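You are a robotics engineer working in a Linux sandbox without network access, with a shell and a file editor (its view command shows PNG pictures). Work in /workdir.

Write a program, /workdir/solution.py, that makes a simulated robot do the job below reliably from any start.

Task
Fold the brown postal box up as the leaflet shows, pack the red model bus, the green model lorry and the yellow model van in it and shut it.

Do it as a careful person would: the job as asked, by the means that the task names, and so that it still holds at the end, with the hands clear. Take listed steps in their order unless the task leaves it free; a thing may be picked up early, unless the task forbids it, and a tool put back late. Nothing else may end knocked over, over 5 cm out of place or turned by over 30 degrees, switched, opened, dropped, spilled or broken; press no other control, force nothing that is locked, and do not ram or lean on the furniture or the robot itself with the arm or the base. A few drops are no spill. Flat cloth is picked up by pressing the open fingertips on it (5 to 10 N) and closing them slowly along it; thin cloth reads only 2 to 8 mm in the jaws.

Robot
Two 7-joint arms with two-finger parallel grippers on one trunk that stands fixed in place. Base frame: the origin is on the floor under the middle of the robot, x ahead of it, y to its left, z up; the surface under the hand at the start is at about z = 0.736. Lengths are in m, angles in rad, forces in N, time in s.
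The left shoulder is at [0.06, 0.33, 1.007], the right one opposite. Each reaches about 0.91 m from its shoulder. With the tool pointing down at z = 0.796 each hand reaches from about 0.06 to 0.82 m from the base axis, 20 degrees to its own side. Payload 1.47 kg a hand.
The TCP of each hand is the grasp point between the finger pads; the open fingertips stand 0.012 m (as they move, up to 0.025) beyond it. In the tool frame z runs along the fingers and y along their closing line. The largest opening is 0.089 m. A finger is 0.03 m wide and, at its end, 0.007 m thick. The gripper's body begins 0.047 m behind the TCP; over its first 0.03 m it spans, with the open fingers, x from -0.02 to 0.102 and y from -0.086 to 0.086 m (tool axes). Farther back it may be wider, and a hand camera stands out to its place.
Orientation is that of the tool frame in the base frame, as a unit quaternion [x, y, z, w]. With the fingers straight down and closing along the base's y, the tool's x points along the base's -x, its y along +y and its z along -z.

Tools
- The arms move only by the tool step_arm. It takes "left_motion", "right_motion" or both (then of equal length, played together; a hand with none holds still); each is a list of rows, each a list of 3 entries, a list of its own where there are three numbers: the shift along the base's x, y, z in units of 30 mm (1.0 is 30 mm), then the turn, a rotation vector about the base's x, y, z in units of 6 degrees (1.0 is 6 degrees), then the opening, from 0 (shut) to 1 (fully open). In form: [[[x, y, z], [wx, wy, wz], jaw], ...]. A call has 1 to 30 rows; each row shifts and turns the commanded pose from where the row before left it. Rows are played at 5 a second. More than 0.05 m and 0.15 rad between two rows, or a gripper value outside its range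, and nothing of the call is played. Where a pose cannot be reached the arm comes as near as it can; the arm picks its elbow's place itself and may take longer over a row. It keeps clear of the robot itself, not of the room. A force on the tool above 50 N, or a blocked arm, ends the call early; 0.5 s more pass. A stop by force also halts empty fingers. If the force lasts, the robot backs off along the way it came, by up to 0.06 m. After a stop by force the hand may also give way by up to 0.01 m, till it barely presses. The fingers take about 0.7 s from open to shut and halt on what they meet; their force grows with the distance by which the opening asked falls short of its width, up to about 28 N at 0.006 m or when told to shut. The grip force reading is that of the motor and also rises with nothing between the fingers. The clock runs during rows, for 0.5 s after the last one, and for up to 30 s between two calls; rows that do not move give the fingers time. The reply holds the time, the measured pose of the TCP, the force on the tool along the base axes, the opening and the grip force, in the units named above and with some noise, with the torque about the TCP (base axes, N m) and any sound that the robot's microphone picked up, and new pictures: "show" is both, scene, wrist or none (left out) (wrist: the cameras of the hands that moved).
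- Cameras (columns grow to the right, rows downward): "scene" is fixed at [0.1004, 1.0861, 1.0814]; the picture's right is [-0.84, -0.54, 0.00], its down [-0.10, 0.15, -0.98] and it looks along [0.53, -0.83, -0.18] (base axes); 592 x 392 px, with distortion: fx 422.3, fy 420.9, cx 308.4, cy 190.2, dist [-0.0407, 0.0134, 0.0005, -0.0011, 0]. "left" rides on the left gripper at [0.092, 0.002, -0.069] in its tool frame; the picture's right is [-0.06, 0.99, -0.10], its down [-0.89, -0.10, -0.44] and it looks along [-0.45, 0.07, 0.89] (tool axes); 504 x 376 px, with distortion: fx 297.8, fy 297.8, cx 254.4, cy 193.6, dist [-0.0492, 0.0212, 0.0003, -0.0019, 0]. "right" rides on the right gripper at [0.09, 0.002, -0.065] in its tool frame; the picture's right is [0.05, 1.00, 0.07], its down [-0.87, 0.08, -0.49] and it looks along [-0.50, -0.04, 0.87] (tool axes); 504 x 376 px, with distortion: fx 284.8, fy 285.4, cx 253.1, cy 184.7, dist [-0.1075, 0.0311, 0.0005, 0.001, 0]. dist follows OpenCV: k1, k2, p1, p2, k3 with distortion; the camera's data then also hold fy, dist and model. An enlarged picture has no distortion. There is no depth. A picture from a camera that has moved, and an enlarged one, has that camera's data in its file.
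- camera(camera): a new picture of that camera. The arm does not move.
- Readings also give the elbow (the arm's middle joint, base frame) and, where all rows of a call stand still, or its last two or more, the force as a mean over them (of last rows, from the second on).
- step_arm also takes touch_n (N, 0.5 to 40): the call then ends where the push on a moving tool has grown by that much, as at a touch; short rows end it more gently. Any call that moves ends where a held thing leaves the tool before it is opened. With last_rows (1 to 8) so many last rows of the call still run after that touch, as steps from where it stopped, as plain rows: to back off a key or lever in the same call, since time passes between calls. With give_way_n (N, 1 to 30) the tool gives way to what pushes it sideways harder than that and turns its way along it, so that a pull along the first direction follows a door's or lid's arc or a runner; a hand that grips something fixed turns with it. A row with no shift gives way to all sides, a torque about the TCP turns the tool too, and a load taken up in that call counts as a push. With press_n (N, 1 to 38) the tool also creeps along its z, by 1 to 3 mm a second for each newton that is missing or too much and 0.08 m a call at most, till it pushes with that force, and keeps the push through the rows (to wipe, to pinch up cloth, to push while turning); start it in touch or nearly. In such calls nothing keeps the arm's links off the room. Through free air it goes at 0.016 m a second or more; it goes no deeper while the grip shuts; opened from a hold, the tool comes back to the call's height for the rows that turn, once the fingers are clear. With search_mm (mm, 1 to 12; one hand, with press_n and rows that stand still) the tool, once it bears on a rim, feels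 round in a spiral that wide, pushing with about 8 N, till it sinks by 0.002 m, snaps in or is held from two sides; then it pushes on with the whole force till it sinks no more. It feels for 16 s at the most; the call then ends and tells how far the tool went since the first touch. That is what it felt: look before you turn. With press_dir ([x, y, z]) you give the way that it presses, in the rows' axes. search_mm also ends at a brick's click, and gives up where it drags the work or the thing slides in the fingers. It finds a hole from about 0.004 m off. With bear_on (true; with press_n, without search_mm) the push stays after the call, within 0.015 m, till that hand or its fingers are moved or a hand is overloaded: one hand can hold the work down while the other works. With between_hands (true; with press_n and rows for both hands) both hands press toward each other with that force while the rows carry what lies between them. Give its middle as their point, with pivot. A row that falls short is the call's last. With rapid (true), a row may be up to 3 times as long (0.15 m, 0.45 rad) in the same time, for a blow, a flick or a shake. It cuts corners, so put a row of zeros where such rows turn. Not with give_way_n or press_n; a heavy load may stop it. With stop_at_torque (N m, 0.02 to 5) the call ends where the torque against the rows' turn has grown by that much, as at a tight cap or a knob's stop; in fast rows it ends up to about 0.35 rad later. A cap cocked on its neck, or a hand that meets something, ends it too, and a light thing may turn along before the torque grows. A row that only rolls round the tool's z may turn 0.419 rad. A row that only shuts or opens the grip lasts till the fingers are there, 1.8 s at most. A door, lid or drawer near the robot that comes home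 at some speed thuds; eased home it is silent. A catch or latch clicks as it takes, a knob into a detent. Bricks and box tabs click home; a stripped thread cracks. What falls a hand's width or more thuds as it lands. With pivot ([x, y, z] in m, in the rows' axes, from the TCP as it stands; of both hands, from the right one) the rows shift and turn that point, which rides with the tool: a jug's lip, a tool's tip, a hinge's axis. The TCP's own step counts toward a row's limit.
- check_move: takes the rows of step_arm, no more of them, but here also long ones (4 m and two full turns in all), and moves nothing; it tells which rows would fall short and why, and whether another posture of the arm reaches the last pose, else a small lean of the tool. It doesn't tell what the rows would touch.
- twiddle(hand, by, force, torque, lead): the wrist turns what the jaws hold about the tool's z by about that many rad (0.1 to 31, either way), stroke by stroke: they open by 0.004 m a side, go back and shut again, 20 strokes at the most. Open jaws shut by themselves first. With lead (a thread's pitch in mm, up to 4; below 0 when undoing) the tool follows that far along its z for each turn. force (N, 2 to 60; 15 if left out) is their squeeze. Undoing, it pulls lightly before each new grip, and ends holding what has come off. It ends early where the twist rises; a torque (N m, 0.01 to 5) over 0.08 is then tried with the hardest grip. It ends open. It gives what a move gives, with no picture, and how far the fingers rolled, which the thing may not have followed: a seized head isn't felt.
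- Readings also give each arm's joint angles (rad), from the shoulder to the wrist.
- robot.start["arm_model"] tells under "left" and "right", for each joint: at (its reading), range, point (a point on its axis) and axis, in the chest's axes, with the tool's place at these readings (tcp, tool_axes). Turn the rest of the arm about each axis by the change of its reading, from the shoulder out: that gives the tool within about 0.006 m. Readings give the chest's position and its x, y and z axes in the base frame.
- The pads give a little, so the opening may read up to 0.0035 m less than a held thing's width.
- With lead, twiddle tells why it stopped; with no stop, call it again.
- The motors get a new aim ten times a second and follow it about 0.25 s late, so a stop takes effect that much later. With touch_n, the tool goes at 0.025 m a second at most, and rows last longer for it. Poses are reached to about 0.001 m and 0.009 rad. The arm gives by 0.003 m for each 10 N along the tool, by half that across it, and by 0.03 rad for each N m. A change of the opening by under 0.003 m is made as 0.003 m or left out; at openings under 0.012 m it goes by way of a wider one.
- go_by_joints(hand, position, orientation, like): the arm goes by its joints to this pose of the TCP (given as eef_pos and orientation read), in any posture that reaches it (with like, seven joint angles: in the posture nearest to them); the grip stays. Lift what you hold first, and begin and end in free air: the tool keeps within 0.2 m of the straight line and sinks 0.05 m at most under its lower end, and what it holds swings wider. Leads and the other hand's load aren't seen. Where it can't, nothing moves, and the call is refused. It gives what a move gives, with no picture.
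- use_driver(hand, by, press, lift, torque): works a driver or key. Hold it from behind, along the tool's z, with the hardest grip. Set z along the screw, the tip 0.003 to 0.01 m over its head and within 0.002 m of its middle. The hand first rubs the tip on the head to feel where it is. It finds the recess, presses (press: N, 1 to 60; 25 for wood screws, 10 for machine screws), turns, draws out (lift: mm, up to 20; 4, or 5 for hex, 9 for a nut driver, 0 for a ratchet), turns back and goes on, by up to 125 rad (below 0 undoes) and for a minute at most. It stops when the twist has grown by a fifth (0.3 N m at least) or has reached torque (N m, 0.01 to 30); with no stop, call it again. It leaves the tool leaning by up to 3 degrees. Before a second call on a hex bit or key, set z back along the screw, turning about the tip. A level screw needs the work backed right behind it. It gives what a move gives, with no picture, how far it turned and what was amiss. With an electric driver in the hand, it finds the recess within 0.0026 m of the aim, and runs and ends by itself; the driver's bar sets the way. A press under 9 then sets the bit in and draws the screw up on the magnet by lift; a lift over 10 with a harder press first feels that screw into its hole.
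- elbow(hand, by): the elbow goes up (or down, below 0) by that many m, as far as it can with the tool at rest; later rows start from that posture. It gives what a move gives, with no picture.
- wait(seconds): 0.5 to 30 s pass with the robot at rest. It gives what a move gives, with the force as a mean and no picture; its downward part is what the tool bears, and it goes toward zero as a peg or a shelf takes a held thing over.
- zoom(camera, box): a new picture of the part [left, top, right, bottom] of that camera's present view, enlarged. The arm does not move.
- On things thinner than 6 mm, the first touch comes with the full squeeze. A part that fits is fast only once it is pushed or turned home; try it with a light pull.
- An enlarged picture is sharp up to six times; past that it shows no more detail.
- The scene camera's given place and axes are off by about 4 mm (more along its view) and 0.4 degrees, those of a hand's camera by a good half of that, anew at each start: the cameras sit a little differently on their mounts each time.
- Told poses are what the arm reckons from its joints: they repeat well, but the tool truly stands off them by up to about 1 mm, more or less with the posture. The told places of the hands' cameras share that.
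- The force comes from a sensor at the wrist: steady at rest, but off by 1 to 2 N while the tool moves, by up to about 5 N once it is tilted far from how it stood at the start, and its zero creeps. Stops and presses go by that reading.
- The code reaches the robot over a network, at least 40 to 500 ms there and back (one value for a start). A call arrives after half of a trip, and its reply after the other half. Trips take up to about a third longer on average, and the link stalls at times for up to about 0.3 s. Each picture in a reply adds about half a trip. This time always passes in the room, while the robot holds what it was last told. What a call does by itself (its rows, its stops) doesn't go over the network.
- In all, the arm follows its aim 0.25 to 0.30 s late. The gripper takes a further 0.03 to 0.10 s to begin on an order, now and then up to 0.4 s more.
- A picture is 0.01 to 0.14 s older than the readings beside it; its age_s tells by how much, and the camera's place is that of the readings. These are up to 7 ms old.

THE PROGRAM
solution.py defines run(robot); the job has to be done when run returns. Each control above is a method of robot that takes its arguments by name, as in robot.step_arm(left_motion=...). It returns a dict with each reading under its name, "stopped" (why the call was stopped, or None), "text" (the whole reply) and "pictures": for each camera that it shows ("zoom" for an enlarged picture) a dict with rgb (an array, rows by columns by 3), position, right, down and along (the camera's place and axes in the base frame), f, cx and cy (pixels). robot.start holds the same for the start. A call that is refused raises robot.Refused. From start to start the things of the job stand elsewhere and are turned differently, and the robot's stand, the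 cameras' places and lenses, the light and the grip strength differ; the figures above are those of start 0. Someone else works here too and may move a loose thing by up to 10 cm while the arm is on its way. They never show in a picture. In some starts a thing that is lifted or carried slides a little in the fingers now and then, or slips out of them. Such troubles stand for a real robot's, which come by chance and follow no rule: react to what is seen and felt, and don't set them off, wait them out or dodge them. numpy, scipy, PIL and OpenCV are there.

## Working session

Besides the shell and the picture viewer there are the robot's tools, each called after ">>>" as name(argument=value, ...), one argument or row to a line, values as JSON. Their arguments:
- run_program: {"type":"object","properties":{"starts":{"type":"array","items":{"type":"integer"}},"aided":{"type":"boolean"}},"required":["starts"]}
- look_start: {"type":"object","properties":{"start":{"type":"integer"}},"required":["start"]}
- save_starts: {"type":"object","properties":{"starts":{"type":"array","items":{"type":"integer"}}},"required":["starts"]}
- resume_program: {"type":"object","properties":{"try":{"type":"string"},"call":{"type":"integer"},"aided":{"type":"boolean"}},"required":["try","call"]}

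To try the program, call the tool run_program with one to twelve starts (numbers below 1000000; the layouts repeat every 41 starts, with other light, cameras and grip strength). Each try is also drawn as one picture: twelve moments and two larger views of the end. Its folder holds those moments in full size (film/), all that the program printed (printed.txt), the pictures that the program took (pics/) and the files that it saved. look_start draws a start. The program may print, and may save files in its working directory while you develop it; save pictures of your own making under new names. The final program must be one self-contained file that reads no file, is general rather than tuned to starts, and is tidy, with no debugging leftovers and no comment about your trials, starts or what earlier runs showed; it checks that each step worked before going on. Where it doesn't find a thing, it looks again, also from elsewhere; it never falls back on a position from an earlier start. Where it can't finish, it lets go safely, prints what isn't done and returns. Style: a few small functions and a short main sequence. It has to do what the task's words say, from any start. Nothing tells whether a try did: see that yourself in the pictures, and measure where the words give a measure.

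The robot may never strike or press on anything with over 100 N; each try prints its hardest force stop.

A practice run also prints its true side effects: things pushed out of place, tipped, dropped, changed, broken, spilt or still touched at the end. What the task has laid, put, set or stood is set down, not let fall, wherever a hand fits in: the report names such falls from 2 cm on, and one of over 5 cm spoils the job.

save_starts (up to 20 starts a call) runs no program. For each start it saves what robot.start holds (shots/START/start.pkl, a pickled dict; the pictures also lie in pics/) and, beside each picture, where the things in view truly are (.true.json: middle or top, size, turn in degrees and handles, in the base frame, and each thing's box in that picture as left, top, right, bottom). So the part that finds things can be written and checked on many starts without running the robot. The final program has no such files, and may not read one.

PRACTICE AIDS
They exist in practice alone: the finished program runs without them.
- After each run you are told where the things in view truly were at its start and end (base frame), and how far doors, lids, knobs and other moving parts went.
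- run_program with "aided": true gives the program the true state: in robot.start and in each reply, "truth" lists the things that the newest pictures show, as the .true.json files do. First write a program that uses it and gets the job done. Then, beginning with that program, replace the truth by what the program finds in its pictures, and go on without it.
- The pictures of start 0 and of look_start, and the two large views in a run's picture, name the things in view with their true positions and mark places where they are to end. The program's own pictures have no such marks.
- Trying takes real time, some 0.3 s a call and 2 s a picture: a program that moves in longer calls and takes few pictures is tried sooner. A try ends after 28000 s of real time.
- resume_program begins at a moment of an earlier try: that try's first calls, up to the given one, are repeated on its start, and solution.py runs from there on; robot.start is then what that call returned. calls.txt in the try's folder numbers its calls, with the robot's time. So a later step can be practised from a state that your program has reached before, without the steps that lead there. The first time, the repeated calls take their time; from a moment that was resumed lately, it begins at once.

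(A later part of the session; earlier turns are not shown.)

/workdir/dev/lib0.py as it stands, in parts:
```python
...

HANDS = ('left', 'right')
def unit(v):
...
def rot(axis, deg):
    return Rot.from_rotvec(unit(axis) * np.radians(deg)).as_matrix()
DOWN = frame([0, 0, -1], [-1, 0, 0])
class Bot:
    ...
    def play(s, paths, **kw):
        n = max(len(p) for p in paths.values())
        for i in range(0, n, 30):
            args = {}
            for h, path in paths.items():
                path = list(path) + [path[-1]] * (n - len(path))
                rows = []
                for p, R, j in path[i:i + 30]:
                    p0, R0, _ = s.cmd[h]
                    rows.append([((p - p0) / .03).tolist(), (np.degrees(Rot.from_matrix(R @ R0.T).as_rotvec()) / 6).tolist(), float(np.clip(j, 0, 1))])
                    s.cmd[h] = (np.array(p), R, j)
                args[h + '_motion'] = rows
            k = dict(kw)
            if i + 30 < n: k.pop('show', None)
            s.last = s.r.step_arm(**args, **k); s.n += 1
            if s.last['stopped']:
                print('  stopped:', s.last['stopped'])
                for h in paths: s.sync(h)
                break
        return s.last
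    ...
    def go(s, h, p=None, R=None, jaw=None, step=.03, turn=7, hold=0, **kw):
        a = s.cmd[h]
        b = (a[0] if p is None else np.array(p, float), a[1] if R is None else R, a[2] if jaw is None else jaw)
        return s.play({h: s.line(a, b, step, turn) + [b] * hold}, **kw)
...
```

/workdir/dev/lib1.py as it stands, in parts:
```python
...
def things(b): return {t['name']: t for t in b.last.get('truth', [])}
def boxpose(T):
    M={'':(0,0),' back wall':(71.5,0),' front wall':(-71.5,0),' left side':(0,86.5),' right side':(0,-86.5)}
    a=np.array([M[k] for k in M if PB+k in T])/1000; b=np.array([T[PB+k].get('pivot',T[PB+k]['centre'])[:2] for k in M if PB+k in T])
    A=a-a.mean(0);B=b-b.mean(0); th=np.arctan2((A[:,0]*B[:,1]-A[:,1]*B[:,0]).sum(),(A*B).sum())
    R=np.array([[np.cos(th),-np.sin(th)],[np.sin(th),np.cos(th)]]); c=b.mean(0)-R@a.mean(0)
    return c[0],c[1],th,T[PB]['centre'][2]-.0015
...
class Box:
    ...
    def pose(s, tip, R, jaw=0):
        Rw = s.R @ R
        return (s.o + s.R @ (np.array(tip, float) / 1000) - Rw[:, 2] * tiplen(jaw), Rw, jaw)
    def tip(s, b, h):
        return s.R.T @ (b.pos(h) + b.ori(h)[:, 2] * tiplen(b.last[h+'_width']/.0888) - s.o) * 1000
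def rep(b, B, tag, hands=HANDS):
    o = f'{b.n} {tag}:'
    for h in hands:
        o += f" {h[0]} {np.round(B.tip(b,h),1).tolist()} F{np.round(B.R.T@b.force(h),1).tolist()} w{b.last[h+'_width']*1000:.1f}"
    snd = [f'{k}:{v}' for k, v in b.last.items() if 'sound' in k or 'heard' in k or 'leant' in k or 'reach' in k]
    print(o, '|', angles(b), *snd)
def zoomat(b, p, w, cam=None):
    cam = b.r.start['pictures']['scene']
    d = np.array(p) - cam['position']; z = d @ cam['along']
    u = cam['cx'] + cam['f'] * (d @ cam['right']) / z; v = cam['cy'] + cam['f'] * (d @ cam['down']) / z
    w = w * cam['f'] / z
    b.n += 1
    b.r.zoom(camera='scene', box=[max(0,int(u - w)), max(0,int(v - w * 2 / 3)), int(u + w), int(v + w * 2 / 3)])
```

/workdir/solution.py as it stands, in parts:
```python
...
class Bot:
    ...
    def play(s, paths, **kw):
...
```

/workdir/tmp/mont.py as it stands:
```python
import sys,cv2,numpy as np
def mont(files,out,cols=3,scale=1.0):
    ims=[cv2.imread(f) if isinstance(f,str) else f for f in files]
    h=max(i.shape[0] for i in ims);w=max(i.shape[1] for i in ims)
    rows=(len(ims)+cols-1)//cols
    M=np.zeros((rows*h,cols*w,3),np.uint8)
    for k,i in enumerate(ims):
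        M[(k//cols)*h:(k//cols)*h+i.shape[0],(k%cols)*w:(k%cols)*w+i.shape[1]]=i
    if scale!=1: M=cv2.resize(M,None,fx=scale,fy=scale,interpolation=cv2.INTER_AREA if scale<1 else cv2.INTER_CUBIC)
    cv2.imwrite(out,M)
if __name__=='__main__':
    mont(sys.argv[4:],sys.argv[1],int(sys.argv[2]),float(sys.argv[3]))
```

>>> run_program(
  starts=[0],
  aided=true,
)

```text
start 0: the program ran to its end; ended at 45 s after 29 calls; force stops 0; side effects: flat box is still touched; picture: runs/006_start0/film.png
truly, at the start (base frame, m): brown postal box middle [0.596, 0.17, 0.738], turned -88.0 degrees; red model bus middle [0.505, -0.164, 0.755], turned -89.0 degrees; brown postal box inside top [0.597, 0.17, 0.739], turned -88.0 degrees; green model lorry middle [0.561, -0.149, 0.756], turned 75.0 degrees; yellow model van middle [0.455, -0.15, 0.756], turned -73.0 degrees; model board middle [0.5, -0.164, 0.741], turned -89.0 degrees; brown postal box inner wall middle [0.441, 0.166, 0.738], turned to -0.0 degrees (shut 90.0, open 0.0); brown postal box wall top middle [0.47, 0.167, 0.738], turned to -0.0 degrees (shut 90.0, open 0.0); brown postal box front wall middle [0.499, 0.167, 0.738], turned to -0.0 degrees (shut 90.0, open 0.0); brown postal box left front ear middle [0.495, 0.279, 0.738], turned to -0.0 degrees (shut 90.0, open 0.0); brown postal box right front ear middle [0.501, 0.056, 0.738], turned to -0.0 degrees (shut 90.0, open 0.0); brown postal box left side middle [0.593, 0.282, 0.738], turned to -0.0 degrees (shut 90.0, open 0.0); brown postal box right side middle [0.599, 0.058, 0.738], turned to -0.0 degrees (shut 90.0, open 0.0); brown postal box back wall middle [0.693, 0.173, 0.738], turned to -0.0 degrees (shut 90.0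, open 0.0); brown postal box left back ear middle [0.689, 0.285, 0.738], turned to 0.0 degrees (shut 90.0, open 0.0); props drawer middle [0.549, -0.586, 0.668], slid to 0.0 (shut 0.0, open 0.328)
truly, at the end (base frame, m): brown postal box middle [0.6, 0.176, 0.738], turned -88.0 degrees; red model bus middle [0.505, -0.164, 0.755], turned -89.0 degrees; brown postal box inside top [0.602, 0.176, 0.739], turned -88.0 degrees; green model lorry middle [0.561, -0.149, 0.756], turned 75.0 degrees; yellow model van middle [0.455, -0.15, 0.756], turned -73.0 degrees; brown postal box right side middle [0.603, 0.063, 0.738], turned to 0.0 degrees (shut 90.0, open 0.0); brown postal box left side middle [0.597, 0.288, 0.738], turned to 0.0 degrees (shut 90.0, open 0.0); brown postal box right front ear middle [0.506, 0.061, 0.738], turned to 0.0 degrees (shut 90.0, open 0.0); brown postal box front wall middle [0.503, 0.173, 0.738], turned to 0.0 degrees (shut 90.0, open 0.0); brown postal box right back ear middle [0.7, 0.066, 0.738], turned to 0.0 degrees (shut 90.0, open 0.0); brown postal box back wall middle [0.697, 0.178, 0.738], turned to 0.0 degrees (shut 90.0, open 0.0); brown postal box left front ear middle [0.499, 0.285, 0.738], turned to 0.0 degrees (shut 90.0, open 0.0); brown postal box left back ear middle [0.693, 0.29, 0.738], turned to 0.0 degrees (shut 90.0, open 0.0); brown postal box wall top middle [0.474, 0.172, 0.738], turned to -0.0 degrees (shut 90.0, open 0.0); brown postal box inner wall middle [0.445, 0.171, 0.738], turned to -0.0 degrees (shut 90.0, open 0.0); brown postal box lid middle [0.789, 0.181, 0.738], turned to -0.0 degrees (shut 90.0, open 0.0)
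truly, parts that move: brown postal box inner wall turns from 90 (shut) to 0 (open) degrees: -0 at the start, -0 to -0 on the way, -0 at the end; brown postal box wall top turns from 90 (shut) to 0 (open) degrees: -0 at the start, -0 to -0 on the way, -0 at the end; brown postal box front wall turns from 90 (shut) to 0 (open) degrees: -0 at the start, -0 to -0 on the way, 0 at the end; brown postal box left front ear turns from 90 (shut) to 0 (open) degrees: -0 at the start, -0 to -0 on the way, 0 at the end; brown postal box right front ear turns from 90 (shut) to 0 (open) degrees: -0 at the start, -0 to -0 on the way, 0 at the end; brown postal box left side turns from 90 (shut) to 0 (open) degrees: -0 at the start, -0 to 7.9 on the way, 0 at the end; brown postal box right side turns from 90 (shut) to 0 (open) degrees: -0 at the start, -0 to -0 on the way, 0 at the end; brown postal box back wall turns from 90 (shut) to 0 (open) degrees: -0 at the start, -0 to -0 on the way, 0 at the end
0.1, 0.1, -0.3] w44.8 r [2.8, -45.4, 3.0] F[-3.6, -5.8, 18.8] w0.0 |  box 599.4 174.8 1.6 tilt 0
  stopped: stopped in row 14 (left hand): the force on the tool changed by as much as was asked; the commanded pose now lies on the row's line, as far along as the tool got
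7 edge: l [0.3, 119.0, 4.3] F[0.6, 1.9, -0.5] w45.2 r [2.9, -45.4, 3.0] F[-2.9, -4.8, 18.1] w0.0 |  box 599.6 174.8 1.6 tilt 0
140.79496559878564 1.28153227598056
8 arc 0: l [0.2, 118.7, 4.6] F[0.1, 3.0, -0.2] w45.6 r [2.9, -45.4, 3.0] F[-3.4, -5.4, 18.5] w0.0 |  box 599.6 174.8 1.6 tilt 0
9 arc 3: l [0.2, 118.6, 6.8] F[1.2, 3.1, -1.0] w45.6 r [2.9, -45.3, 3.0] F[-3.4, -5.5, 18.5] w0.0 | LS=2 box 599.6 174.8 1.6 tilt 0
10 arc 6: l [0.1, 118.6, 8.9] F[1.3, 3.4, -1.3] w45.6 r [3.0, -45.3, 3.0] F[-3.3, -5.5, 18.6] w0.0 | LS=4 box 599.6 174.8 1.6 tilt 0
11 arc 10: l [-0.1, 118.0, 11.8] F[0.6, 3.7, -2.1] w45.6 r [3.0, -45.3, 3.0] F[-3.3, -5.5, 18.6] w0.0 | LS=8 box 599.6 174.8 1.6 tilt 0
12 arc 20: l [-0.7, 113.8, 20.8] F[0.0, 0.0, -0.4] w44.8 r [3.0, -45.3, 3.0] F[-3.2, -5.3, 18.5] w0.0 |  box 599.6 174.8 1.6 tilt 0
13 arc 30: l [-0.7, 110.7, 29.1] F[-0.1, -0.1, -0.4] w44.8 r [3.3, -45.2, 3.1] F[-2.9, -5.2, 18.4] w0.0 |  box 599.6 175.0 1.6 tilt 0
14 arc 45: l [-0.9, 103.0, 39.1] F[-0.1, 0.0, -0.3] w44.8 r [3.3, -45.2, 3.1] F[-2.8, -4.9, 18.4] w0.0 |  box 599.6 175.2 1.6 tilt 0
16 arc 50: l [-0.4, 92.8, 34.2] F[-0.0, -0.1, -0.3] w44.8 |  box 599.6 175.2 1.6 tilt 0
17 arc 60: l [-0.7, 86.4, 38.4] F[-0.1, -0.3, -0.4] w44.8 |  box 599.6 175.2 1.6 tilt 0
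18 arc 70: l [-0.7, 80.9, 41.5] F[0.0, 0.1, -0.4] w44.8 |  box 599.6 175.2 1.6 tilt 0
19 arc 80: l [-1.3, 73.9, 43.4] F[0.0, 0.2, -0.1] w44.8 |  box 599.6 175.2 1.6 tilt 0
20 arc 70: l [-0.6, 80.8, 41.7] F[0.1, -0.2, -0.2] w44.8 |  box 599.6 175.2 1.6 tilt 0
21 arc 60: l [-0.5, 87.3, 39.1] F[-0.0, -0.2, -0.2] w44.8 |  box 599.6 175.2 1.6 tilt 0
22 arc 50: l [-0.3, 92.7, 34.8] F[0.1, -0.1, -0.1] w44.8 |  box 599.6 175.2 1.6 tilt 0
23 arc 40: l [-0.8, 98.0, 29.2] F[-0.1, -0.3, -0.2] w44.8 |  box 599.6 175.2 1.6 tilt 0
24 arc 30: l [-0.9, 101.8, 24.1] F[-0.0, -0.2, -0.3] w44.8 |  box 599.6 175.2 1.6 tilt 0
25 arc 20: l [-0.5, 104.5, 17.1] F[0.2, -0.2, -0.4] w44.8 |  box 599.6 175.2 1.6 tilt 0
26 arc 40: l [-1.3, 98.3, 29.5] F[-0.3, -0.2, -0.4] w44.8 |  box 599.6 175.2 1.6 tilt 0
27 arc 60: l [-1.1, 87.3, 38.6] F[-0.1, -0.2, -0.3] w44.8 |  box 599.6 175.2 1.6 tilt 0
28 arc 80: l [-1.1, 74.3, 43.1] F[-0.3, -0.3, -0.3] w44.8 |  box 599.6 175.8 1.6 tilt 0
```

```bash
cd /workdir && head -12 runs/006*/printed.txt | cut -c1-250; cat > dev/e3.py <<'E'
def run(robot):
    b = Bot(robot); B = Box(*boxpose(things(b)))
    b.go('left', [0.45,0.35,0.98], DOWN)
    RH = rot([1,0,0],10)@DOWN
    b.go('right', *B.pose([0,-60,15], RH))
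    b.go('right', *B.pose([0,-60,-3], RH), step=.002, touch_n=3); rep(b,B,'touch')
    b.go('right', hold=5, press_n=25, bear_on=True, press_dir=[0,0,-1]); rep(b,B,'bear')
    B = Box(*boxpose(things(b)))
    J=.5; hw=J*44.4
    def pad(y,z,t):
        R=rot([1,0,0],-t)@DOWN
        return B.pose(np.array([0,y,z])-R[:,1]*hw, R, J)
    b.go('left', *pad(142,6,8)); 
    b.go('left', *pad(142,-4,8), step=.001, touch_n=2); rep(b,B,'touch')
    z0=B.tip(b,'left')[2]-hw*np.sin(np.radians(8))
    def arc(a,r=46.5):
        t=np.radians(a); return pad(86.5+r*np.cos(t),z0+r*np.sin(t),8)
    for r in (51,50,49,48,47):
        b.go('left', *arc(0,r), step=.003); rep(b,B,f'r {r}',['left'])
    for a in (5,10,15,20,25,30,40):
        b.go('left', *arc(a), step=.002); rep(b,B,f'arc {a}',['left'])
    zoomat(b, B.o+[0,0.08,.05], .15)
    for a in (50,60,70,80,70,60,50,40,30,20,40,60,80):
        b.go('left', *arc(a,40), step=.004); rep(b,B,f'arc {a}',['left'])
    zoomat(b, B.o+[0,0.08,.05], .15)
E
cat dev/lib0.py dev/lib1.py dev/e3.py > solution.py
```

```text
  stopped: stopped in row 9 (right hand): the force on the tool changed by as much as was asked; the commanded pose now lies on the row's line, as far along as the tool got
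3 touch: l [-140.5, 184.0, 231.7] F[-0.0, -0.1, -0.3] w88.8 r [-0.9, -49.9, 4.0] F[0.2, 0.3, 1.0] w0.0 |  box 596.0 170.2 1.4 tilt 0
4 bear: l [-140.8, 184.0, 232.3] F[0.1, -0.1, -0.4] w88.8 r [2.5, -45.8, 2.9] F[-4.5, -6.7, 19.2] w0.0 |  box 599.2 174.4 1.3 tilt 0
ght_still pressing with: 20
right_moment: [-0.1, 0.17, 0.03]
right_width: 0.0
right_gripper_force: 22.5
right_joint angles: [0.377, 0.984, 0.389, 1.283, -0.141, 0.764, -2.498]
right_elbow: [0.3039, -0.2119, 1.1289]
right joints allow a turn about the tool's z of: [6.109, -0.698]
chest position: [-0.0004, -0.0001, 1.0073]
chest axes: [[1.0, 0.0, 0.0005], [0.0, 1.0, 0.0002], [-0.0005, -0.0002, 1.0]]
```

>>> run_program(
  starts=[0],
  aided=true,
)

```text
start 0: the program ran to its end; ended at 48 s after 33 calls; force stops 0; side effects: flat box is still touched; picture: runs/007_start0/film.png
truly, at the start (base frame, m): brown postal box middle [0.596, 0.17, 0.738], turned -88.0 degrees; red model bus middle [0.505, -0.164, 0.755], turned -89.0 degrees; brown postal box inside top [0.597, 0.17, 0.739], turned -88.0 degrees; green model lorry middle [0.561, -0.149, 0.756], turned 75.0 degrees; yellow model van middle [0.455, -0.15, 0.756], turned -73.0 degrees; model board middle [0.5, -0.164, 0.741], turned -89.0 degrees; brown postal box inner wall middle [0.441, 0.166, 0.738], turned to -0.0 degrees (shut 90.0, open 0.0); brown postal box wall top middle [0.47, 0.167, 0.738], turned to -0.0 degrees (shut 90.0, open 0.0); brown postal box front wall middle [0.499, 0.167, 0.738], turned to -0.0 degrees (shut 90.0, open 0.0); brown postal box left front ear middle [0.495, 0.279, 0.738], turned to -0.0 degrees (shut 90.0, open 0.0); brown postal box right front ear middle [0.501, 0.056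, 0.738], turned to -0.0 degrees (shut 90.0, open 0.0); brown postal box left side middle [0.593, 0.282, 0.738], turned to -0.0 degrees (shut 90.0, open 0.0); brown postal box right side middle [0.599, 0.058, 0.738], turned to -0.0 degrees (shut 90.0, open 0.0); brown postal box back wall middle [0.693, 0.173, 0.738], turned to -0.0 degrees (shut 90.0, open 0.0); brown postal box left back ear middle [0.689, 0.285, 0.738], turned to 0.0 degrees (shut 90.0, open 0.0); props drawer middle [0.549, -0.586, 0.668], slid to 0.0 (shut 0.0, open 0.328)
truly, at the end (base frame, m): brown postal box middle [0.6, 0.174, 0.738], turned -88.0 degrees; red model bus middle [0.505, -0.164, 0.755], turned -89.0 degrees; brown postal box inside top [0.601, 0.174, 0.739], turned -88.0 degrees; green model lorry middle [0.561, -0.149, 0.756], turned 75.0 degrees; yellow model van middle [0.455, -0.15, 0.756], turned -73.0 degrees; brown postal box right side middle [0.603, 0.061, 0.738], turned to 0.0 degrees (shut 90.0, open 0.0); brown postal box left side middle [0.597, 0.286, 0.738], turned to 0.0 degrees (shut 90.0, open 0.0); brown postal box right back ear middle [0.7, 0.064, 0.738], turned to 0.0 degrees (shut 90.0, open 0.0); brown postal box right front ear middle [0.505, 0.059, 0.738], turned to 0.0 degrees (shut 90.0, open 0.0); brown postal box back wall middle [0.697, 0.176, 0.738], turned to 0.0 degrees (shut 90.0, open 0.0); brown postal box front wall middle [0.502, 0.171, 0.738], turned to 0.0 degrees (shut 90.0, open 0.0); brown postal box left front ear middle [0.499, 0.283, 0.738], turned to 0.0 degrees (shut 90.0, open 0.0); brown postal box left back ear middle [0.693, 0.288, 0.738], turned to 0.0 degrees (shut 90.0, open 0.0); brown postal box wall top middle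 [0.474, 0.17, 0.738], turned to -0.0 degrees (shut 90.0, open 0.0); brown postal box inner wall middle [0.445, 0.169, 0.738], turned to -0.0 degrees (shut 90.0, open 0.0); brown postal box right lid wing middle [0.795, 0.078, 0.738], turned to 0.0 degrees (shut 90.0, open 0.0)
truly, parts that move: brown postal box inner wall turns from 90 (shut) to 0 (open) degrees: -0 at the start, -0 to -0 on the way, -0 at the end; brown postal box wall top turns from 90 (shut) to 0 (open) degrees: -0 at the start, -0 to -0 on the way, -0 at the end; brown postal box front wall turns from 90 (shut) to 0 (open) degrees: -0 at the start, -0 to -0 on the way, 0 at the end; brown postal box left front ear turns from 90 (shut) to 0 (open) degrees: -0 at the start, -0 to -0 on the way, 0 at the end; brown postal box right front ear turns from 90 (shut) to 0 (open) degrees: -0 at the start, -0 to -0 on the way, 0 at the end; brown postal box left side turns from 90 (shut) to 0 (open) degrees: -0 at the start, -0 to 12.4 on the way, 0 at the end; brown postal box right side turns from 90 (shut) to 0 (open) degrees: -0 at the start, -0 to -0 on the way, 0 at the end; brown postal box back wall turns from 90 (shut) to 0 (open) degrees: -0 at the start, -0 to -0 on the way, 0 at the end
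x 598.4 172.2 1.6 tilt 0
  stopped: stopped in row 8 (left hand): the force on the tool changed by as much as was asked; the commanded pose now lies on the row's line, as far along as the tool got
6 touch: l [-0.9, 119.8, 4.2] F[0.9, -0.1, 1.3] w44.8 r [1.1, -59.1, 2.4] F[-6.9, -6.0, 25.1] w0.0 |  box 598.6 172.8 1.6 tilt 0
7 r 51: l [0.2, 115.2, 4.2] F[-1.2, 0.3, 1.1] w44.8 |  box 598.6 172.8 1.6 tilt 0
8 r 50: l [-0.1, 115.0, 4.3] F[-0.9, 1.6, -0.5] w45.2 |  box 598.6 172.8 1.6 tilt 0
9 r 49: l [0.2, 114.8, 4.2] F[-0.9, 3.7, 0.5] w45.6 |  box 598.8 172.8 1.4 tilt 0
10 r 48: l [0.3, 114.8, 4.2] F[-0.8, 3.6, 0.2] w45.6 |  box 598.8 172.8 1.4 tilt 0
11 r 47: l [0.4, 114.6, 4.5] F[-0.1, 5.0, -0.6] w46.0 |  box 599.0 172.8 1.4 tilt 0
12 arc 5: l [0.4, 114.5, 8.0] F[-0.4, 4.9, -1.1] w46.0 | LS=4 box 599.0 172.8 1.4 tilt 0
13 arc 10: l [0.3, 113.9, 11.6] F[0.3, 5.3, -1.7] w46.0 | LS=9 box 599.2 172.8 1.4 tilt 0
14 arc 15: l [0.4, 113.3, 15.2] F[0.5, 4.7, -2.4] w45.6 | LS=12 box 599.2 172.8 1.4 tilt 0
15 arc 20: l [-0.2, 107.5, 20.7] F[-0.0, -0.1, -0.2] w44.8 |  box 599.2 172.8 1.4 tilt 0
16 arc 25: l [-0.4, 106.2, 23.2] F[-0.2, -0.1, -0.2] w44.8 |  box 599.4 172.8 1.6 tilt 0
17 arc 30: l [-0.2, 104.2, 27.3] F[0.1, -0.1, -0.4] w44.8 |  box 599.4 173.0 1.6 tilt 0
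18 arc 40: l [-0.7, 99.8, 33.3] F[0.0, 0.2, -0.4] w44.8 |  box 599.4 173.2 1.6 tilt 0
20 arc 50: l [-0.4, 90.1, 35.1] F[-0.1, -0.1, -0.4] w44.8 |  box 599.4 173.2 1.6 tilt 0
21 arc 60: l [-0.8, 84.6, 39.1] F[-0.1, -0.2, -0.2] w44.8 |  box 599.4 173.2 1.6 tilt 0
22 arc 70: l [-0.7, 77.8, 41.4] F[-0.1, 0.0, 0.0] w44.8 |  box 599.4 173.2 1.6 tilt 0
23 arc 80: l [-0.2, 71.6, 43.3] F[0.2, -0.2, -0.2] w44.8 |  box 599.4 173.2 1.6 tilt 0
24 arc 70: l [-0.2, 78.4, 41.4] F[-0.0, -0.2, -0.4] w44.8 |  box 599.4 173.2 1.6 tilt 0
25 arc 60: l [-0.2, 84.2, 38.6] F[-0.0, -0.2, -0.5] w44.8 |  box 599.4 173.2 1.6 tilt 0
26 arc 50: l [-0.4, 90.0, 34.2] F[-0.0, -0.2, -0.3] w44.8 |  box 599.6 173.2 1.6 tilt 0
27 arc 40: l [-0.5, 94.8, 29.5] F[-0.0, -0.4, -0.2] w44.8 |  box 599.6 173.2 1.6 tilt 0
28 arc 30: l [0.2, 99.8, 23.9] F[-0.2, -0.4, -0.1] w44.8 |  box 599.6 173.2 1.6 tilt 0
29 arc 20: l [0.2, 102.9, 17.7] F[-0.0, -0.2, -0.2] w44.8 |  box 599.6 173.2 1.6 tilt 0
30 arc 40: l [-0.2, 95.8, 29.3] F[0.2, -0.2, -0.3] w44.8 |  box 599.6 173.2 1.6 tilt 0
31 arc 60: l [0.6, 85.1, 38.0] F[0.1, -0.1, -0.3] w44.8 |  box 599.6 173.6 1.8 tilt 0
32 arc 80: l [-0.7, 71.7, 42.7] F[-0.0, -0.1, -0.4] w44.8 |  box 599.6 173.8 1.6 tilt 0
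```

```bash
cd /workdir && python3 - <<'E'
s=open('dev/e3.py').read()
s=s[:s.index("    def arc(")]+'''    def arc(a,r=39):
        t=np.radians(a); return pad(86.5+r*np.cos(t),z0+r*np.sin(t),3)
    b.go('left', *arc(0), step=.003); rep(b,B,f'r')
    for a in (10,20,30,40,50,60):
        b.go('left', *arc(a), step=.002); rep(b,B,f'arc {a}',['left'])
    zoomat(b, B.o+[0,0.08,.05], .15)
    for a in (70,80,90,100,80,70,60,50,40,30,60,80):
        b.go('left', *arc(a,39), step=.004); rep(b,B,f'arc {a}',['left'])
    zoomat(b, B.o+[0,0.08,.05], .15)
'''
s=s.replace(",8)",",3)").replace("radians(8)","radians(3)")
open('dev/e3.py','w').write(s)
s=open('dev/lib0.py').read()
s=s.replace("HANDS = (","""def print(*a):
    with open('log.txt','a') as f: f.write(' '.join(str(x) for x in a)+'\\n')
HANDS = (""",1).replace("s.last['stopped'])","s.last['stopped'][:70])")
open('dev/lib0.py','w').write(s)
E
cat dev/lib0.py dev/lib1.py dev/e3.py > solution.py
```

```text
(no output)
```

>>> run_program(
  starts=[0],
  aided=true,
)

```text
start 0: the program ran to its end; ended at 44 s after 27 calls; force stops 0; side effects: flat box is still touched; flat box left side is still touched; picture: runs/008_start0/film.png
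truly, at the start (base frame, m): brown postal box middle [0.596, 0.17, 0.738], turned -88.0 degrees; red model bus middle [0.505, -0.164, 0.755], turned -89.0 degrees; brown postal box inside top [0.597, 0.17, 0.739], turned -88.0 degrees; green model lorry middle [0.561, -0.149, 0.756], turned 75.0 degrees; yellow model van middle [0.455, -0.15, 0.756], turned -73.0 degrees; model board middle [0.5, -0.164, 0.741], turned -89.0 degrees; brown postal box inner wall middle [0.441, 0.166, 0.738], turned to -0.0 degrees (shut 90.0, open 0.0); brown postal box wall top middle [0.47, 0.167, 0.738], turned to -0.0 degrees (shut 90.0, open 0.0); brown postal box front wall middle [0.499, 0.167, 0.738], turned to -0.0 degrees (shut 90.0, open 0.0); brown postal box left front ear middle [0.495, 0.279, 0.738], turned to -0.0 degrees (shut 90.0, open 0.0); brown postal box right front ear middle [0.501, 0.056, 0.738], turned to -0.0 degrees (shut 90.0, open 0.0); brown postal box left side middle [0.593, 0.282, 0.738], turned to -0.0 degrees (shut 90.0, open 0.0); brown postal box right side middle [0.599, 0.058, 0.738], turned to -0.0 degrees (shut 90.0, open 0.0); brown postal box back wall middle [0.693, 0.173, 0.738], turned to -0.0 degrees (shut 90.0, open 0.0); brown postal box left back ear middle [0.689, 0.285, 0.738], turned to 0.0 degrees (shut 90.0, open 0.0); props drawer middle [0.549, -0.586, 0.668], slid to 0.0 (shut 0.0, open 0.328)
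truly, at the end (base frame, m): brown postal box middle [0.6, 0.172, 0.738], turned -89.0 degrees; red model bus middle [0.505, -0.164, 0.755], turned -89.0 degrees; brown postal box inside top [0.602, 0.172, 0.739], turned -89.0 degrees; green model lorry middle [0.561, -0.149, 0.756], turned 75.0 degrees; yellow model van middle [0.455, -0.15, 0.756], turned -73.0 degrees; brown postal box left side middle [0.598, 0.261, 0.763], turned to 84.7 degrees (shut 90.0, open 0.0); brown postal box right side middle [0.603, 0.06, 0.738], turned to 0.0 degrees (shut 90.0, open 0.0); brown postal box left front ear middle [0.501, 0.259, 0.763], turned to 0.0 degrees (shut 90.0, open 0.0); brown postal box left back ear middle [0.695, 0.263, 0.763], turned to 0.0 degrees (shut 90.0, open 0.0); brown postal box right back ear middle [0.7, 0.063, 0.738], turned to 0.0 degrees (shut 90.0, open 0.0); brown postal box right front ear middle [0.506, 0.058, 0.738], turned to 0.0 degrees (shut 90.0, open 0.0); brown postal box back wall middle [0.698, 0.175, 0.738], turned to 0.0 degrees (shut 90.0, open 0.0); brown postal box front wall middle [0.503, 0.17, 0.738], turned to 0.0 degrees (shut 90.0, open 0.0); brown postal box wall top middle [0.474, 0.169, 0.738], turned to -0.0 degrees (shut 90.0, open 0.0); brown postal box inner wall middle [0.446, 0.168, 0.738], turned to -0.0 degrees (shut 90.0, open 0.0); brown postal box right lid wing middle [0.795, 0.076, 0.738], turned to 0.0 degrees (shut 90.0, open 0.0)
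truly, parts that move: brown postal box inner wall turns from 90 (shut) to 0 (open) degrees: -0 at the start, -0 to -0 on the way, -0 at the end; brown postal box wall top turns from 90 (shut) to 0 (open) degrees: -0 at the start, -0 to -0 on the way, -0 at the end; brown postal box front wall turns from 90 (shut) to 0 (open) degrees: -0 at the start, -0 to -0 on the way, 0 at the end; brown postal box left front ear turns from 90 (shut) to 0 (open) degrees: -0 at the start, -0 to -0 on the way, 0 at the end; brown postal box right front ear turns from 90 (shut) to 0 (open) degrees: -0 at the start, -0 to -0 on the way, 0 at the end; brown postal box left side turns from 90 (shut) to 0 (open) degrees: -0 at the start, -0 to 108.3 on the way, 84.7 at the end; brown postal box right side turns from 90 (shut) to 0 (open) degrees: -0 at the start, -0 to -0 on the way, 0 at the end; brown postal box back wall turns from 90 (shut) to 0 (open) degrees: -0 at the start, -0 to -0 on the way, 0 at the end
```

```bash
cd /workdir && d=$(ls -d runs/* | tail -1); ls $d; cat $d/log.txt
```

```text
calls.txt
film
film.png
log.txt
pics
printed.txt
solution.py
  stopped: stopped in row 10 (right hand): the force on the tool changed by as mu
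3 touch: l [-140.9, 183.9, 231.7] F[0.3, -0.2, -0.1] w88.8 r [0.9, -59.6, 3.6] F[-0.1, -0.1, 1.0] w0.0 |  box 595.8 170.2 1.4 tilt 0
4 bear: l [-141.5, 183.6, 232.2] F[0.2, -0.3, -0.1] w88.8 r [3.4, -57.7, 2.4] F[-7.9, -7.1, 25.7] w0.0 |  box 598.4 172.2 1.6 tilt 0
  stopped: stopped in row 9 (left hand): the force on the tool changed by as much
6 touch: l [-1.3, 119.5, 2.2] F[0.2, -0.1, -0.2] w44.8 r [1.1, -59.1, 2.4] F[-6.9, -6.3, 25.0] w0.0 |  box 598.6 172.8 1.6 tilt 0
7 r: l [0.7, 114.0, 2.0] F[-2.0, 13.2, 2.3] w46.0 r [1.6, -59.6, 2.6] F[-6.4, -6.5, 24.8] w0.0 |  box 599.2 172.4 1.3 tilt 0
  stopped: stopped in row 4 (left hand): the held thing left the tool; the comman
8 arc 10: l [0.9, 114.7, 5.5] F[1.1, 1.9, -0.6] w44.0 | LS=4 box 599.8 172.4 1.3 tilt 0
9 arc 20: l [0.7, 111.6, 14.7] F[0.4, 14.6, -0.1] w46.4 | LS=14 box 599.8 172.4 1.3 tilt 0
10 arc 30: l [0.9, 109.1, 20.9] F[0.0, 14.4, 1.6] w46.4 | LS=22 box 599.8 172.2 1.4 tilt 0
11 arc 40: l [0.8, 105.0, 28.2] F[-0.9, 15.7, 5.7] w46.8 | LS=31 box 599.8 171.8 1.4 tilt 0
12 arc 50: l [1.1, 99.8, 35.1] F[-3.1, 15.3, 8.4] w46.8 | LS=40 box 599.8 171.8 1.4 tilt 0
13 arc 60: l [1.3, 92.7, 41.6] F[-3.4, 13.6, 12.5] w46.8 | LS=51 box 600.0 171.6 1.3 tilt 0
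15 arc 70: l [0.9, 84.7, 46.7] F[-4.5, 12.2, 16.3] w46.8 | LS=62 box 600.0 171.6 1.3 tilt 0
16 arc 80: l [1.3, 74.0, 51.0] F[-5.5, 8.1, 19.2] w46.0 | LS=75 box 600.0 171.6 1.3 tilt 0
17 arc 90: l [0.7, 62.9, 45.6] F[1.0, 1.7, 5.2] w45.6 | LS=103 box 600.2 171.6 1.3 tilt 0
18 arc 100: l [-0.5, 56.2, 41.5] F[-0.1, 1.2, 2.6] w44.4 | LS=108 box 600.2 171.6 1.3 tilt 0
19 arc 80: l [-0.8, 69.5, 40.1] F[0.4, 1.2, -1.4] w44.0 | LS=84 box 600.2 171.6 1.3 tilt 0
20 arc 70: l [-0.8, 76.2, 38.8] F[0.3, 0.8, 0.2] w44.0 | LS=77 box 600.2 171.8 1.4 tilt 0
21 arc 60: l [-0.9, 82.8, 35.3] F[0.4, 0.8, -1.1] w44.0 | LS=69 box 600.2 171.8 1.4 tilt 0
22 arc 50: l [-0.4, 88.4, 31.9] F[0.3, 0.2, -0.2] w43.6 | LS=62 box 600.2 171.8 1.4 tilt 0
23 arc 40: l [-0.8, 93.4, 26.6] F[0.1, -0.2, -0.2] w43.6 | LS=55 box 600.2 171.8 1.4 tilt 0
24 arc 30: l [-1.0, 96.7, 21.3] F[-0.0, -0.2, -0.3] w43.6 | LS=54 box 600.2 172.0 1.4 tilt 0
25 arc 60: l [-0.5, 82.2, 36.3] F[-0.4, 0.8, -0.7] w44.0 | LS=70 box 600.2 172.2 1.4 tilt 0
26 arc 80: l [-0.8, 69.5, 40.6] F[0.9, 1.2, -1.0] w44.0 | LS=85 box 600.2 172.2 1.4 tilt 0
```

```bash
cd /workdir && cat > dev/tape.py <<'E'

import pickle, traceback
class Tape:
    """Development only: records replies, and replays those of an earlier try up to the resumed call."""
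    def __init__(s, robot, resume=None):
        s.robot = robot; s.Refused = robot.Refused; s.rec = []; s.old = []; s.start = robot.start
        if resume:
            s.start, rec = pickle.load(open(f'/workdir/runs/{resume[0]}/tape.pkl', 'rb')); s.old = rec[:resume[1]]
    @property
    def live(s): return len(s.rec) >= len(s.old)
    def __getattr__(s, name):
        def call(**kw):
            if len(s.rec) < len(s.old):
                n, k, r = s.old[len(s.rec)]
                assert n == name, (len(s.rec), n, name)
                for m in ('left_motion', 'right_motion'):
                    if m in k or m in kw:
                        a = np.array([[*x[0], *x[1], x[2]] for x in k[m]]); c = np.array([[*x[0], *x[1], x[2]] for x in kw[m]])
                        assert a.shape == c.shape and abs(a - c).max() < .02, ('tape differs at call', len(s.rec) + 1)
            else:
                r = getattr(s.robot, name)(**kw)
            s.rec.append((name, kw, r))
            return r
        return call
_run = run
def run(robot):
    global TAPE
    TAPE = t = Tape(robot, RESUME)
    try:
        _run(t)
    except Exception:
        t.old = []
        print(traceback.format_exc()[-1500:])
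    pickle.dump((t.start, t.rec), open('tape.pkl', 'wb'))
def print(*a):
    if TAPE.live:
        with open('log.txt','a') as f: f.write(f'[{len(TAPE.rec)}] '+' '.join(str(x) for x in a)+'\n')
E
cat > mk <<'E'
#!/bin/bash
# usage: mk "files" [run call]
cd /workdir; : > solution.py
for f in $1; do cat dev/$f.py >> solution.py; done
if [ -n "$2" ]; then r=$(basename $(ls -d runs/$2*)); echo "RESUME=('$r',$3)" >> solution.py; echo $r; else echo "RESUME=None" >> solution.py; fi
cat dev/tape.py >> solution.py; python3 -m py_compile solution.py
E
cat > lg <<'E'
#!/bin/bash
cd /workdir; d=$(ls -d runs/* | tail -1); echo $d; grep -v "changed by as" $d/log.txt; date
z=$(ls $d/pics/*zoom.png 2>/dev/null | tail -${1:-6}); [ -n "$z" ] && python3 tmp/mont.py tmp/a.png ${2:-3} ${3:-0.8} $z
true
E
chmod +x mk lg; sed -i "s/o = f'{b.n} {tag}:'/o = f'{tag}:'/" dev/lib1.py
python3 - <<'E'
s=open('dev/e3.py').read()
s=s[:s.index("    def arc(")]+'''    def arc(a,r=39):
        t=np.radians(a); return pad(86.5+r*np.cos(t),z0+r*np.sin(t),3)
    for k in range(3):
        b.go('left', *arc(0), step=.003)
        if not b.play({'left':[arc(a,39+a/15) for a in range(4,84,4)]})['stopped']: break
        rep(b,B,'stop',['left'])
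        b.go('left', *arc(20), step=.002)
        if not b.play({'left':[arc(a,39+a/15) for a in range(24,84,4)]})['stopped']: break
    rep(b,B,'up',['left'])
    b.go('left', *pad(95,70,3)); rep(b,B,'free',['left'])
    RL=rot([1,0,0],-20)@DOWN
    b.go('left', *B.pose([0,160,60],RL,0),hold=3); rep(b,B,'free',['left'])
    b.go('left', *B.pose([0,150,8],RL,0))
    def push(a,r=36):
        t=np.radians(a); return B.pose([0,86.5+r*np.cos(t)+7*np.sin(t),max(8,1.5+r*np.sin(t)+(4*np.sin(t-np.pi/2) if a>90 else 0))],RL,0)
    for top in (90,110,130,150,170,170):
        b.play({'left':[push(a) for a in range(10,top+1,10)]+[push(top)]}); rep(b,B,f'top {top}',['left'])
        b.play({'left':[push(a) for a in range(top,0,-10)]+[B.pose([0,150,8],RL,0)]}); rep(b,B,f'back',[])
        b.last=robot.wait(seconds=5); rep(b,B,f'wait',[])
    b.play({'left':[push(a) for a in range(10,top+1,10)]+[push(top)]}); rep(b,B,f'top {top}',['left'])
    zoomat(b, B.o+[0,0.08,.05], .15)
    b.last=robot.wait(seconds=15); rep(b,B,f'wait',['left'])
    b.play({'left':[push(a) for a in range(top,0,-10)]+[B.pose([0,150,8],RL,0)]}); rep(b,B,f'back',[])
    b.last=robot.wait(seconds=30); rep(b,B,f'wait',[])
    zoomat(b, B.o+[0,0.08,.05], .15)
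'''
open('dev/e4.py','w').write(s)
E
./mk "lib0 lib1 e4"
```

```text
(no output)
```

>>> run_program(
  starts=[0],
  aided=true,
)

```text
start 0: the program ran to its end; ended at 166 s after 37 calls; force stops 0; side effects: flat box is still touched; picture: runs/009_start0/film.png
truly, at the start (base frame, m): brown postal box middle [0.596, 0.17, 0.738], turned -88.0 degrees; red model bus middle [0.505, -0.164, 0.755], turned -89.0 degrees; brown postal box inside top [0.597, 0.17, 0.739], turned -88.0 degrees; green model lorry middle [0.561, -0.149, 0.756], turned 75.0 degrees; yellow model van middle [0.455, -0.15, 0.756], turned -73.0 degrees; model board middle [0.5, -0.164, 0.741], turned -89.0 degrees; brown postal box inner wall middle [0.441, 0.166, 0.738], turned to -0.0 degrees (shut 90.0, open 0.0); brown postal box wall top middle [0.47, 0.167, 0.738], turned to -0.0 degrees (shut 90.0, open 0.0); brown postal box front wall middle [0.499, 0.167, 0.738], turned to -0.0 degrees (shut 90.0, open 0.0); brown postal box left front ear middle [0.495, 0.279, 0.738], turned to -0.0 degrees (shut 90.0, open 0.0); brown postal box right front ear middle [0.501, 0.056, 0.738], turned to -0.0 degrees (shut 90.0, open 0.0); brown postal box left side middle [0.593, 0.282, 0.738], turned to -0.0 degrees (shut 90.0, open 0.0); brown postal box right side middle [0.599, 0.058, 0.738], turned to -0.0 degrees (shut 90.0, open 0.0); brown postal box back wall middle [0.693, 0.173, 0.738], turned to -0.0 degrees (shut 90.0, open 0.0); brown postal box left back ear middle [0.689, 0.285, 0.738], turned to 0.0 degrees (shut 90.0, open 0.0); props drawer middle [0.549, -0.586, 0.668], slid to 0.0 (shut 0.0, open 0.328)
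truly, at the end (base frame, m): brown postal box middle [0.602, 0.173, 0.738], turned -89.0 degrees; red model bus middle [0.505, -0.164, 0.755], turned -89.0 degrees; brown postal box inside top [0.604, 0.174, 0.739], turned -89.0 degrees; green model lorry middle [0.561, -0.149, 0.756], turned 75.0 degrees; yellow model van middle [0.455, -0.15, 0.756], turned -73.0 degrees; brown postal box right side middle [0.605, 0.061, 0.738], turned to 0.0 degrees (shut 90.0, open 0.0); brown postal box left side middle [0.6, 0.258, 0.763], turned to 95.0 degrees (shut 90.0, open 0.0); brown postal box left front ear middle [0.51, 0.275, 0.765], turned to -41.0 degrees (shut 90.0, open 0.0); brown postal box left back ear middle [0.69, 0.278, 0.765], turned to -41.0 degrees (shut 90.0, open 0.0); brown postal box right back ear middle [0.702, 0.064, 0.738], turned to 0.0 degrees (shut 90.0, open 0.0); brown postal box right front ear middle [0.507, 0.059, 0.738], turned to -0.0 degrees (shut 90.0, open 0.0); brown postal box back wall middle [0.7, 0.176, 0.738], turned to 0.0 degrees (shut 90.0, open 0.0); brown postal box front wall middle [0.505, 0.171, 0.738], turned to 0.0 degrees (shut 90.0, open 0.0); brown postal box wall top middle [0.476, 0.171, 0.738], turned to -0.0 degrees (shut 90.0, open 0.0); brown postal box inner wall middle [0.448, 0.17, 0.738], turned to -0.0 degrees (shut 90.0, open 0.0); brown postal box right lid wing middle [0.797, 0.076, 0.738], turned to 0.0 degrees (shut 90.0, open 0.0)
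truly, parts that move: brown postal box inner wall turns from 90 (shut) to 0 (open) degrees: -0 at the start, -0 to -0 on the way, -0 at the end; brown postal box wall top turns from 90 (shut) to 0 (open) degrees: -0 at the start, -0 to -0 on the way, -0 at the end; brown postal box front wall turns from 90 (shut) to 0 (open) degrees: -0 at the start, -0 to -0 on the way, 0 at the end; brown postal box left front ear turns from 90 (shut) to 0 (open) degrees: -0 at the start, -72.2 to -0 on the way, -41 at the end; brown postal box right front ear turns from 90 (shut) to 0 (open) degrees: -0 at the start, -0 to -0 on the way, -0 at the end; brown postal box left side turns from 90 (shut) to 0 (open) degrees: -0 at the start, -0 to 158.9 on the way, 95 at the end; brown postal box right side turns from 90 (shut) to 0 (open) degrees: -0 at the start, -0 to -0 on the way, 0 at the end; brown postal box back wall turns from 90 (shut) to 0 (open) degrees: -0 at the start, -0 to -0 on the way, 0 at the end
```

```bash
cd /workdir && ./lg
```

```text
runs/009_start0
[3] touch: l [-140.7, 183.9, 231.7] F[-0.0, -0.3, -0.2] w88.8 r [1.5, -60.3, 3.6] F[-0.2, -0.3, 1.0] w0.0 |  box 595.8 170.2 1.4 tilt 0
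[4] bear: l [-141.2, 183.7, 232.1] F[-0.1, -0.3, -0.3] w88.8 r [3.9, -58.3, 2.6] F[-7.2, -6.8, 25.4] w0.0 |  box 598.4 172.2 1.6 tilt 0
[6] touch: l [-1.0, 120.2, 2.0] F[-0.0, -0.1, -0.4] w44.8 r [1.4, -60.0, 2.7] F[-6.4, -6.2, 25.0] w0.0 |  box 598.6 172.8 1.6 tilt 0
[8]   stopped: stopped in row 3 (left hand): the held thing left the tool; the comman
[8] stop: l [0.6, 114.4, 8.0] F[0.9, 2.0, -1.3] w44.0 | LS=7 box 599.0 172.4 1.3 tilt 0
[10] up: l [1.5, 74.4, 51.5] F[-4.2, 5.5, 11.1] w45.2 | LS=76 box 599.8 172.2 1.4 tilt 0
[11] free: l [0.4, 71.5, 71.1] F[0.1, -0.0, -0.1] w43.6 | LS=36 box 599.8 172.2 1.4 tilt 0
[12] free: l [1.1, 159.4, 59.6] F[-0.2, -0.3, -0.5] w0.0 | LS=36 box 599.8 172.2 1.4 tilt 0
[14] top 90: l [0.5, 93.3, 36.8] F[0.4, 2.6, -1.4] w0.0 | LS=95 box 599.8 172.4 1.3 tilt 0
[15] back: | LS=48 box 599.8 172.4 1.3 tilt 0
[16] wait: | LS=48 box 600.0 172.8 1.4 tilt 0
[17] top 110: l [1.6, 79.6, 36.3] F[-1.4, 1.6, 0.7] w0.0 | LS=112 box 600.0 172.8 1.4 tilt 0
[18] back: | LS=56 box 600.2 172.8 1.4 tilt 0
[19] wait: | LS=56 box 600.2 172.8 1.4 tilt 0
[20] top 130: l [1.4, 68.0, 32.5] F[0.1, 2.3, 0.1] w0.0 | LS=128 box 600.4 173.0 1.6 tilt 0
[21] back: | LS=66 box 600.4 173.2 1.6 tilt 0
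[22] wait: | LS=66 box 600.4 173.2 1.6 tilt 0
[23] top 150: l [1.6, 61.8, 25.5] F[-4.6, 7.6, 6.1] w0.0 | LS=141 LFE=-11 LBE=-11 box 600.6 173.2 1.6 tilt 0
[24] back: | LS=74 LFE=-1 LBE=-1 box 600.6 173.2 1.6 tilt 0
[25] wait: | LS=74 LFE=-1 LBE=-1 box 600.6 173.2 1.6 tilt 0
[26] top 170: l [2.7, 57.6, 21.5] F[-10.2, 12.8, 19.1] w0.0 | LS=149 LFE=-32 LBE=-32 box 601.2 173.2 1.4 tilt 0
[27] back: | LS=81 LFE=-23 LBE=-23 box 601.2 173.2 1.4 tilt 0
[28] wait: | LS=81 LFE=-23 LBE=-23 box 601.4 173.4 1.5 tilt 0
[29] top 170: l [1.7, 55.1, 17.7] F[-6.7, 8.0, 11.4] w0.0 | LS=156 LFE=-58 LBE=-58 box 601.6 173.4 1.5 tilt 0
[30] back: | LS=86 LFE=-32 LBE=-32 box 601.6 173.4 1.5 tilt 0
[31] wait: | LS=86 LFE=-32 LBE=-32 box 601.6 173.4 1.5 tilt 0
[32] top 170: l [2.1, 55.1, 16.1] F[-4.1, 7.3, 8.6] w0.0 | LS=158 LFE=-69 LBE=-69 box 601.8 173.4 1.3 tilt 0
[34] wait: l [2.8, 54.3, 15.7] F[-2.9, 6.4, 8.3] w0.0 | LS=159 LFE=-72 LBE=-72 box 602.2 173.2 1.1 tilt 0
[35] back: | LS=95 LFE=-41 LBE=-41 box 602.2 173.4 1.3 tilt 0
[36] wait: | LS=95 LFE=-41 LBE=-41 box 602.2 173.4 1.3 tilt 0
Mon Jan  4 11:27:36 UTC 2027
```

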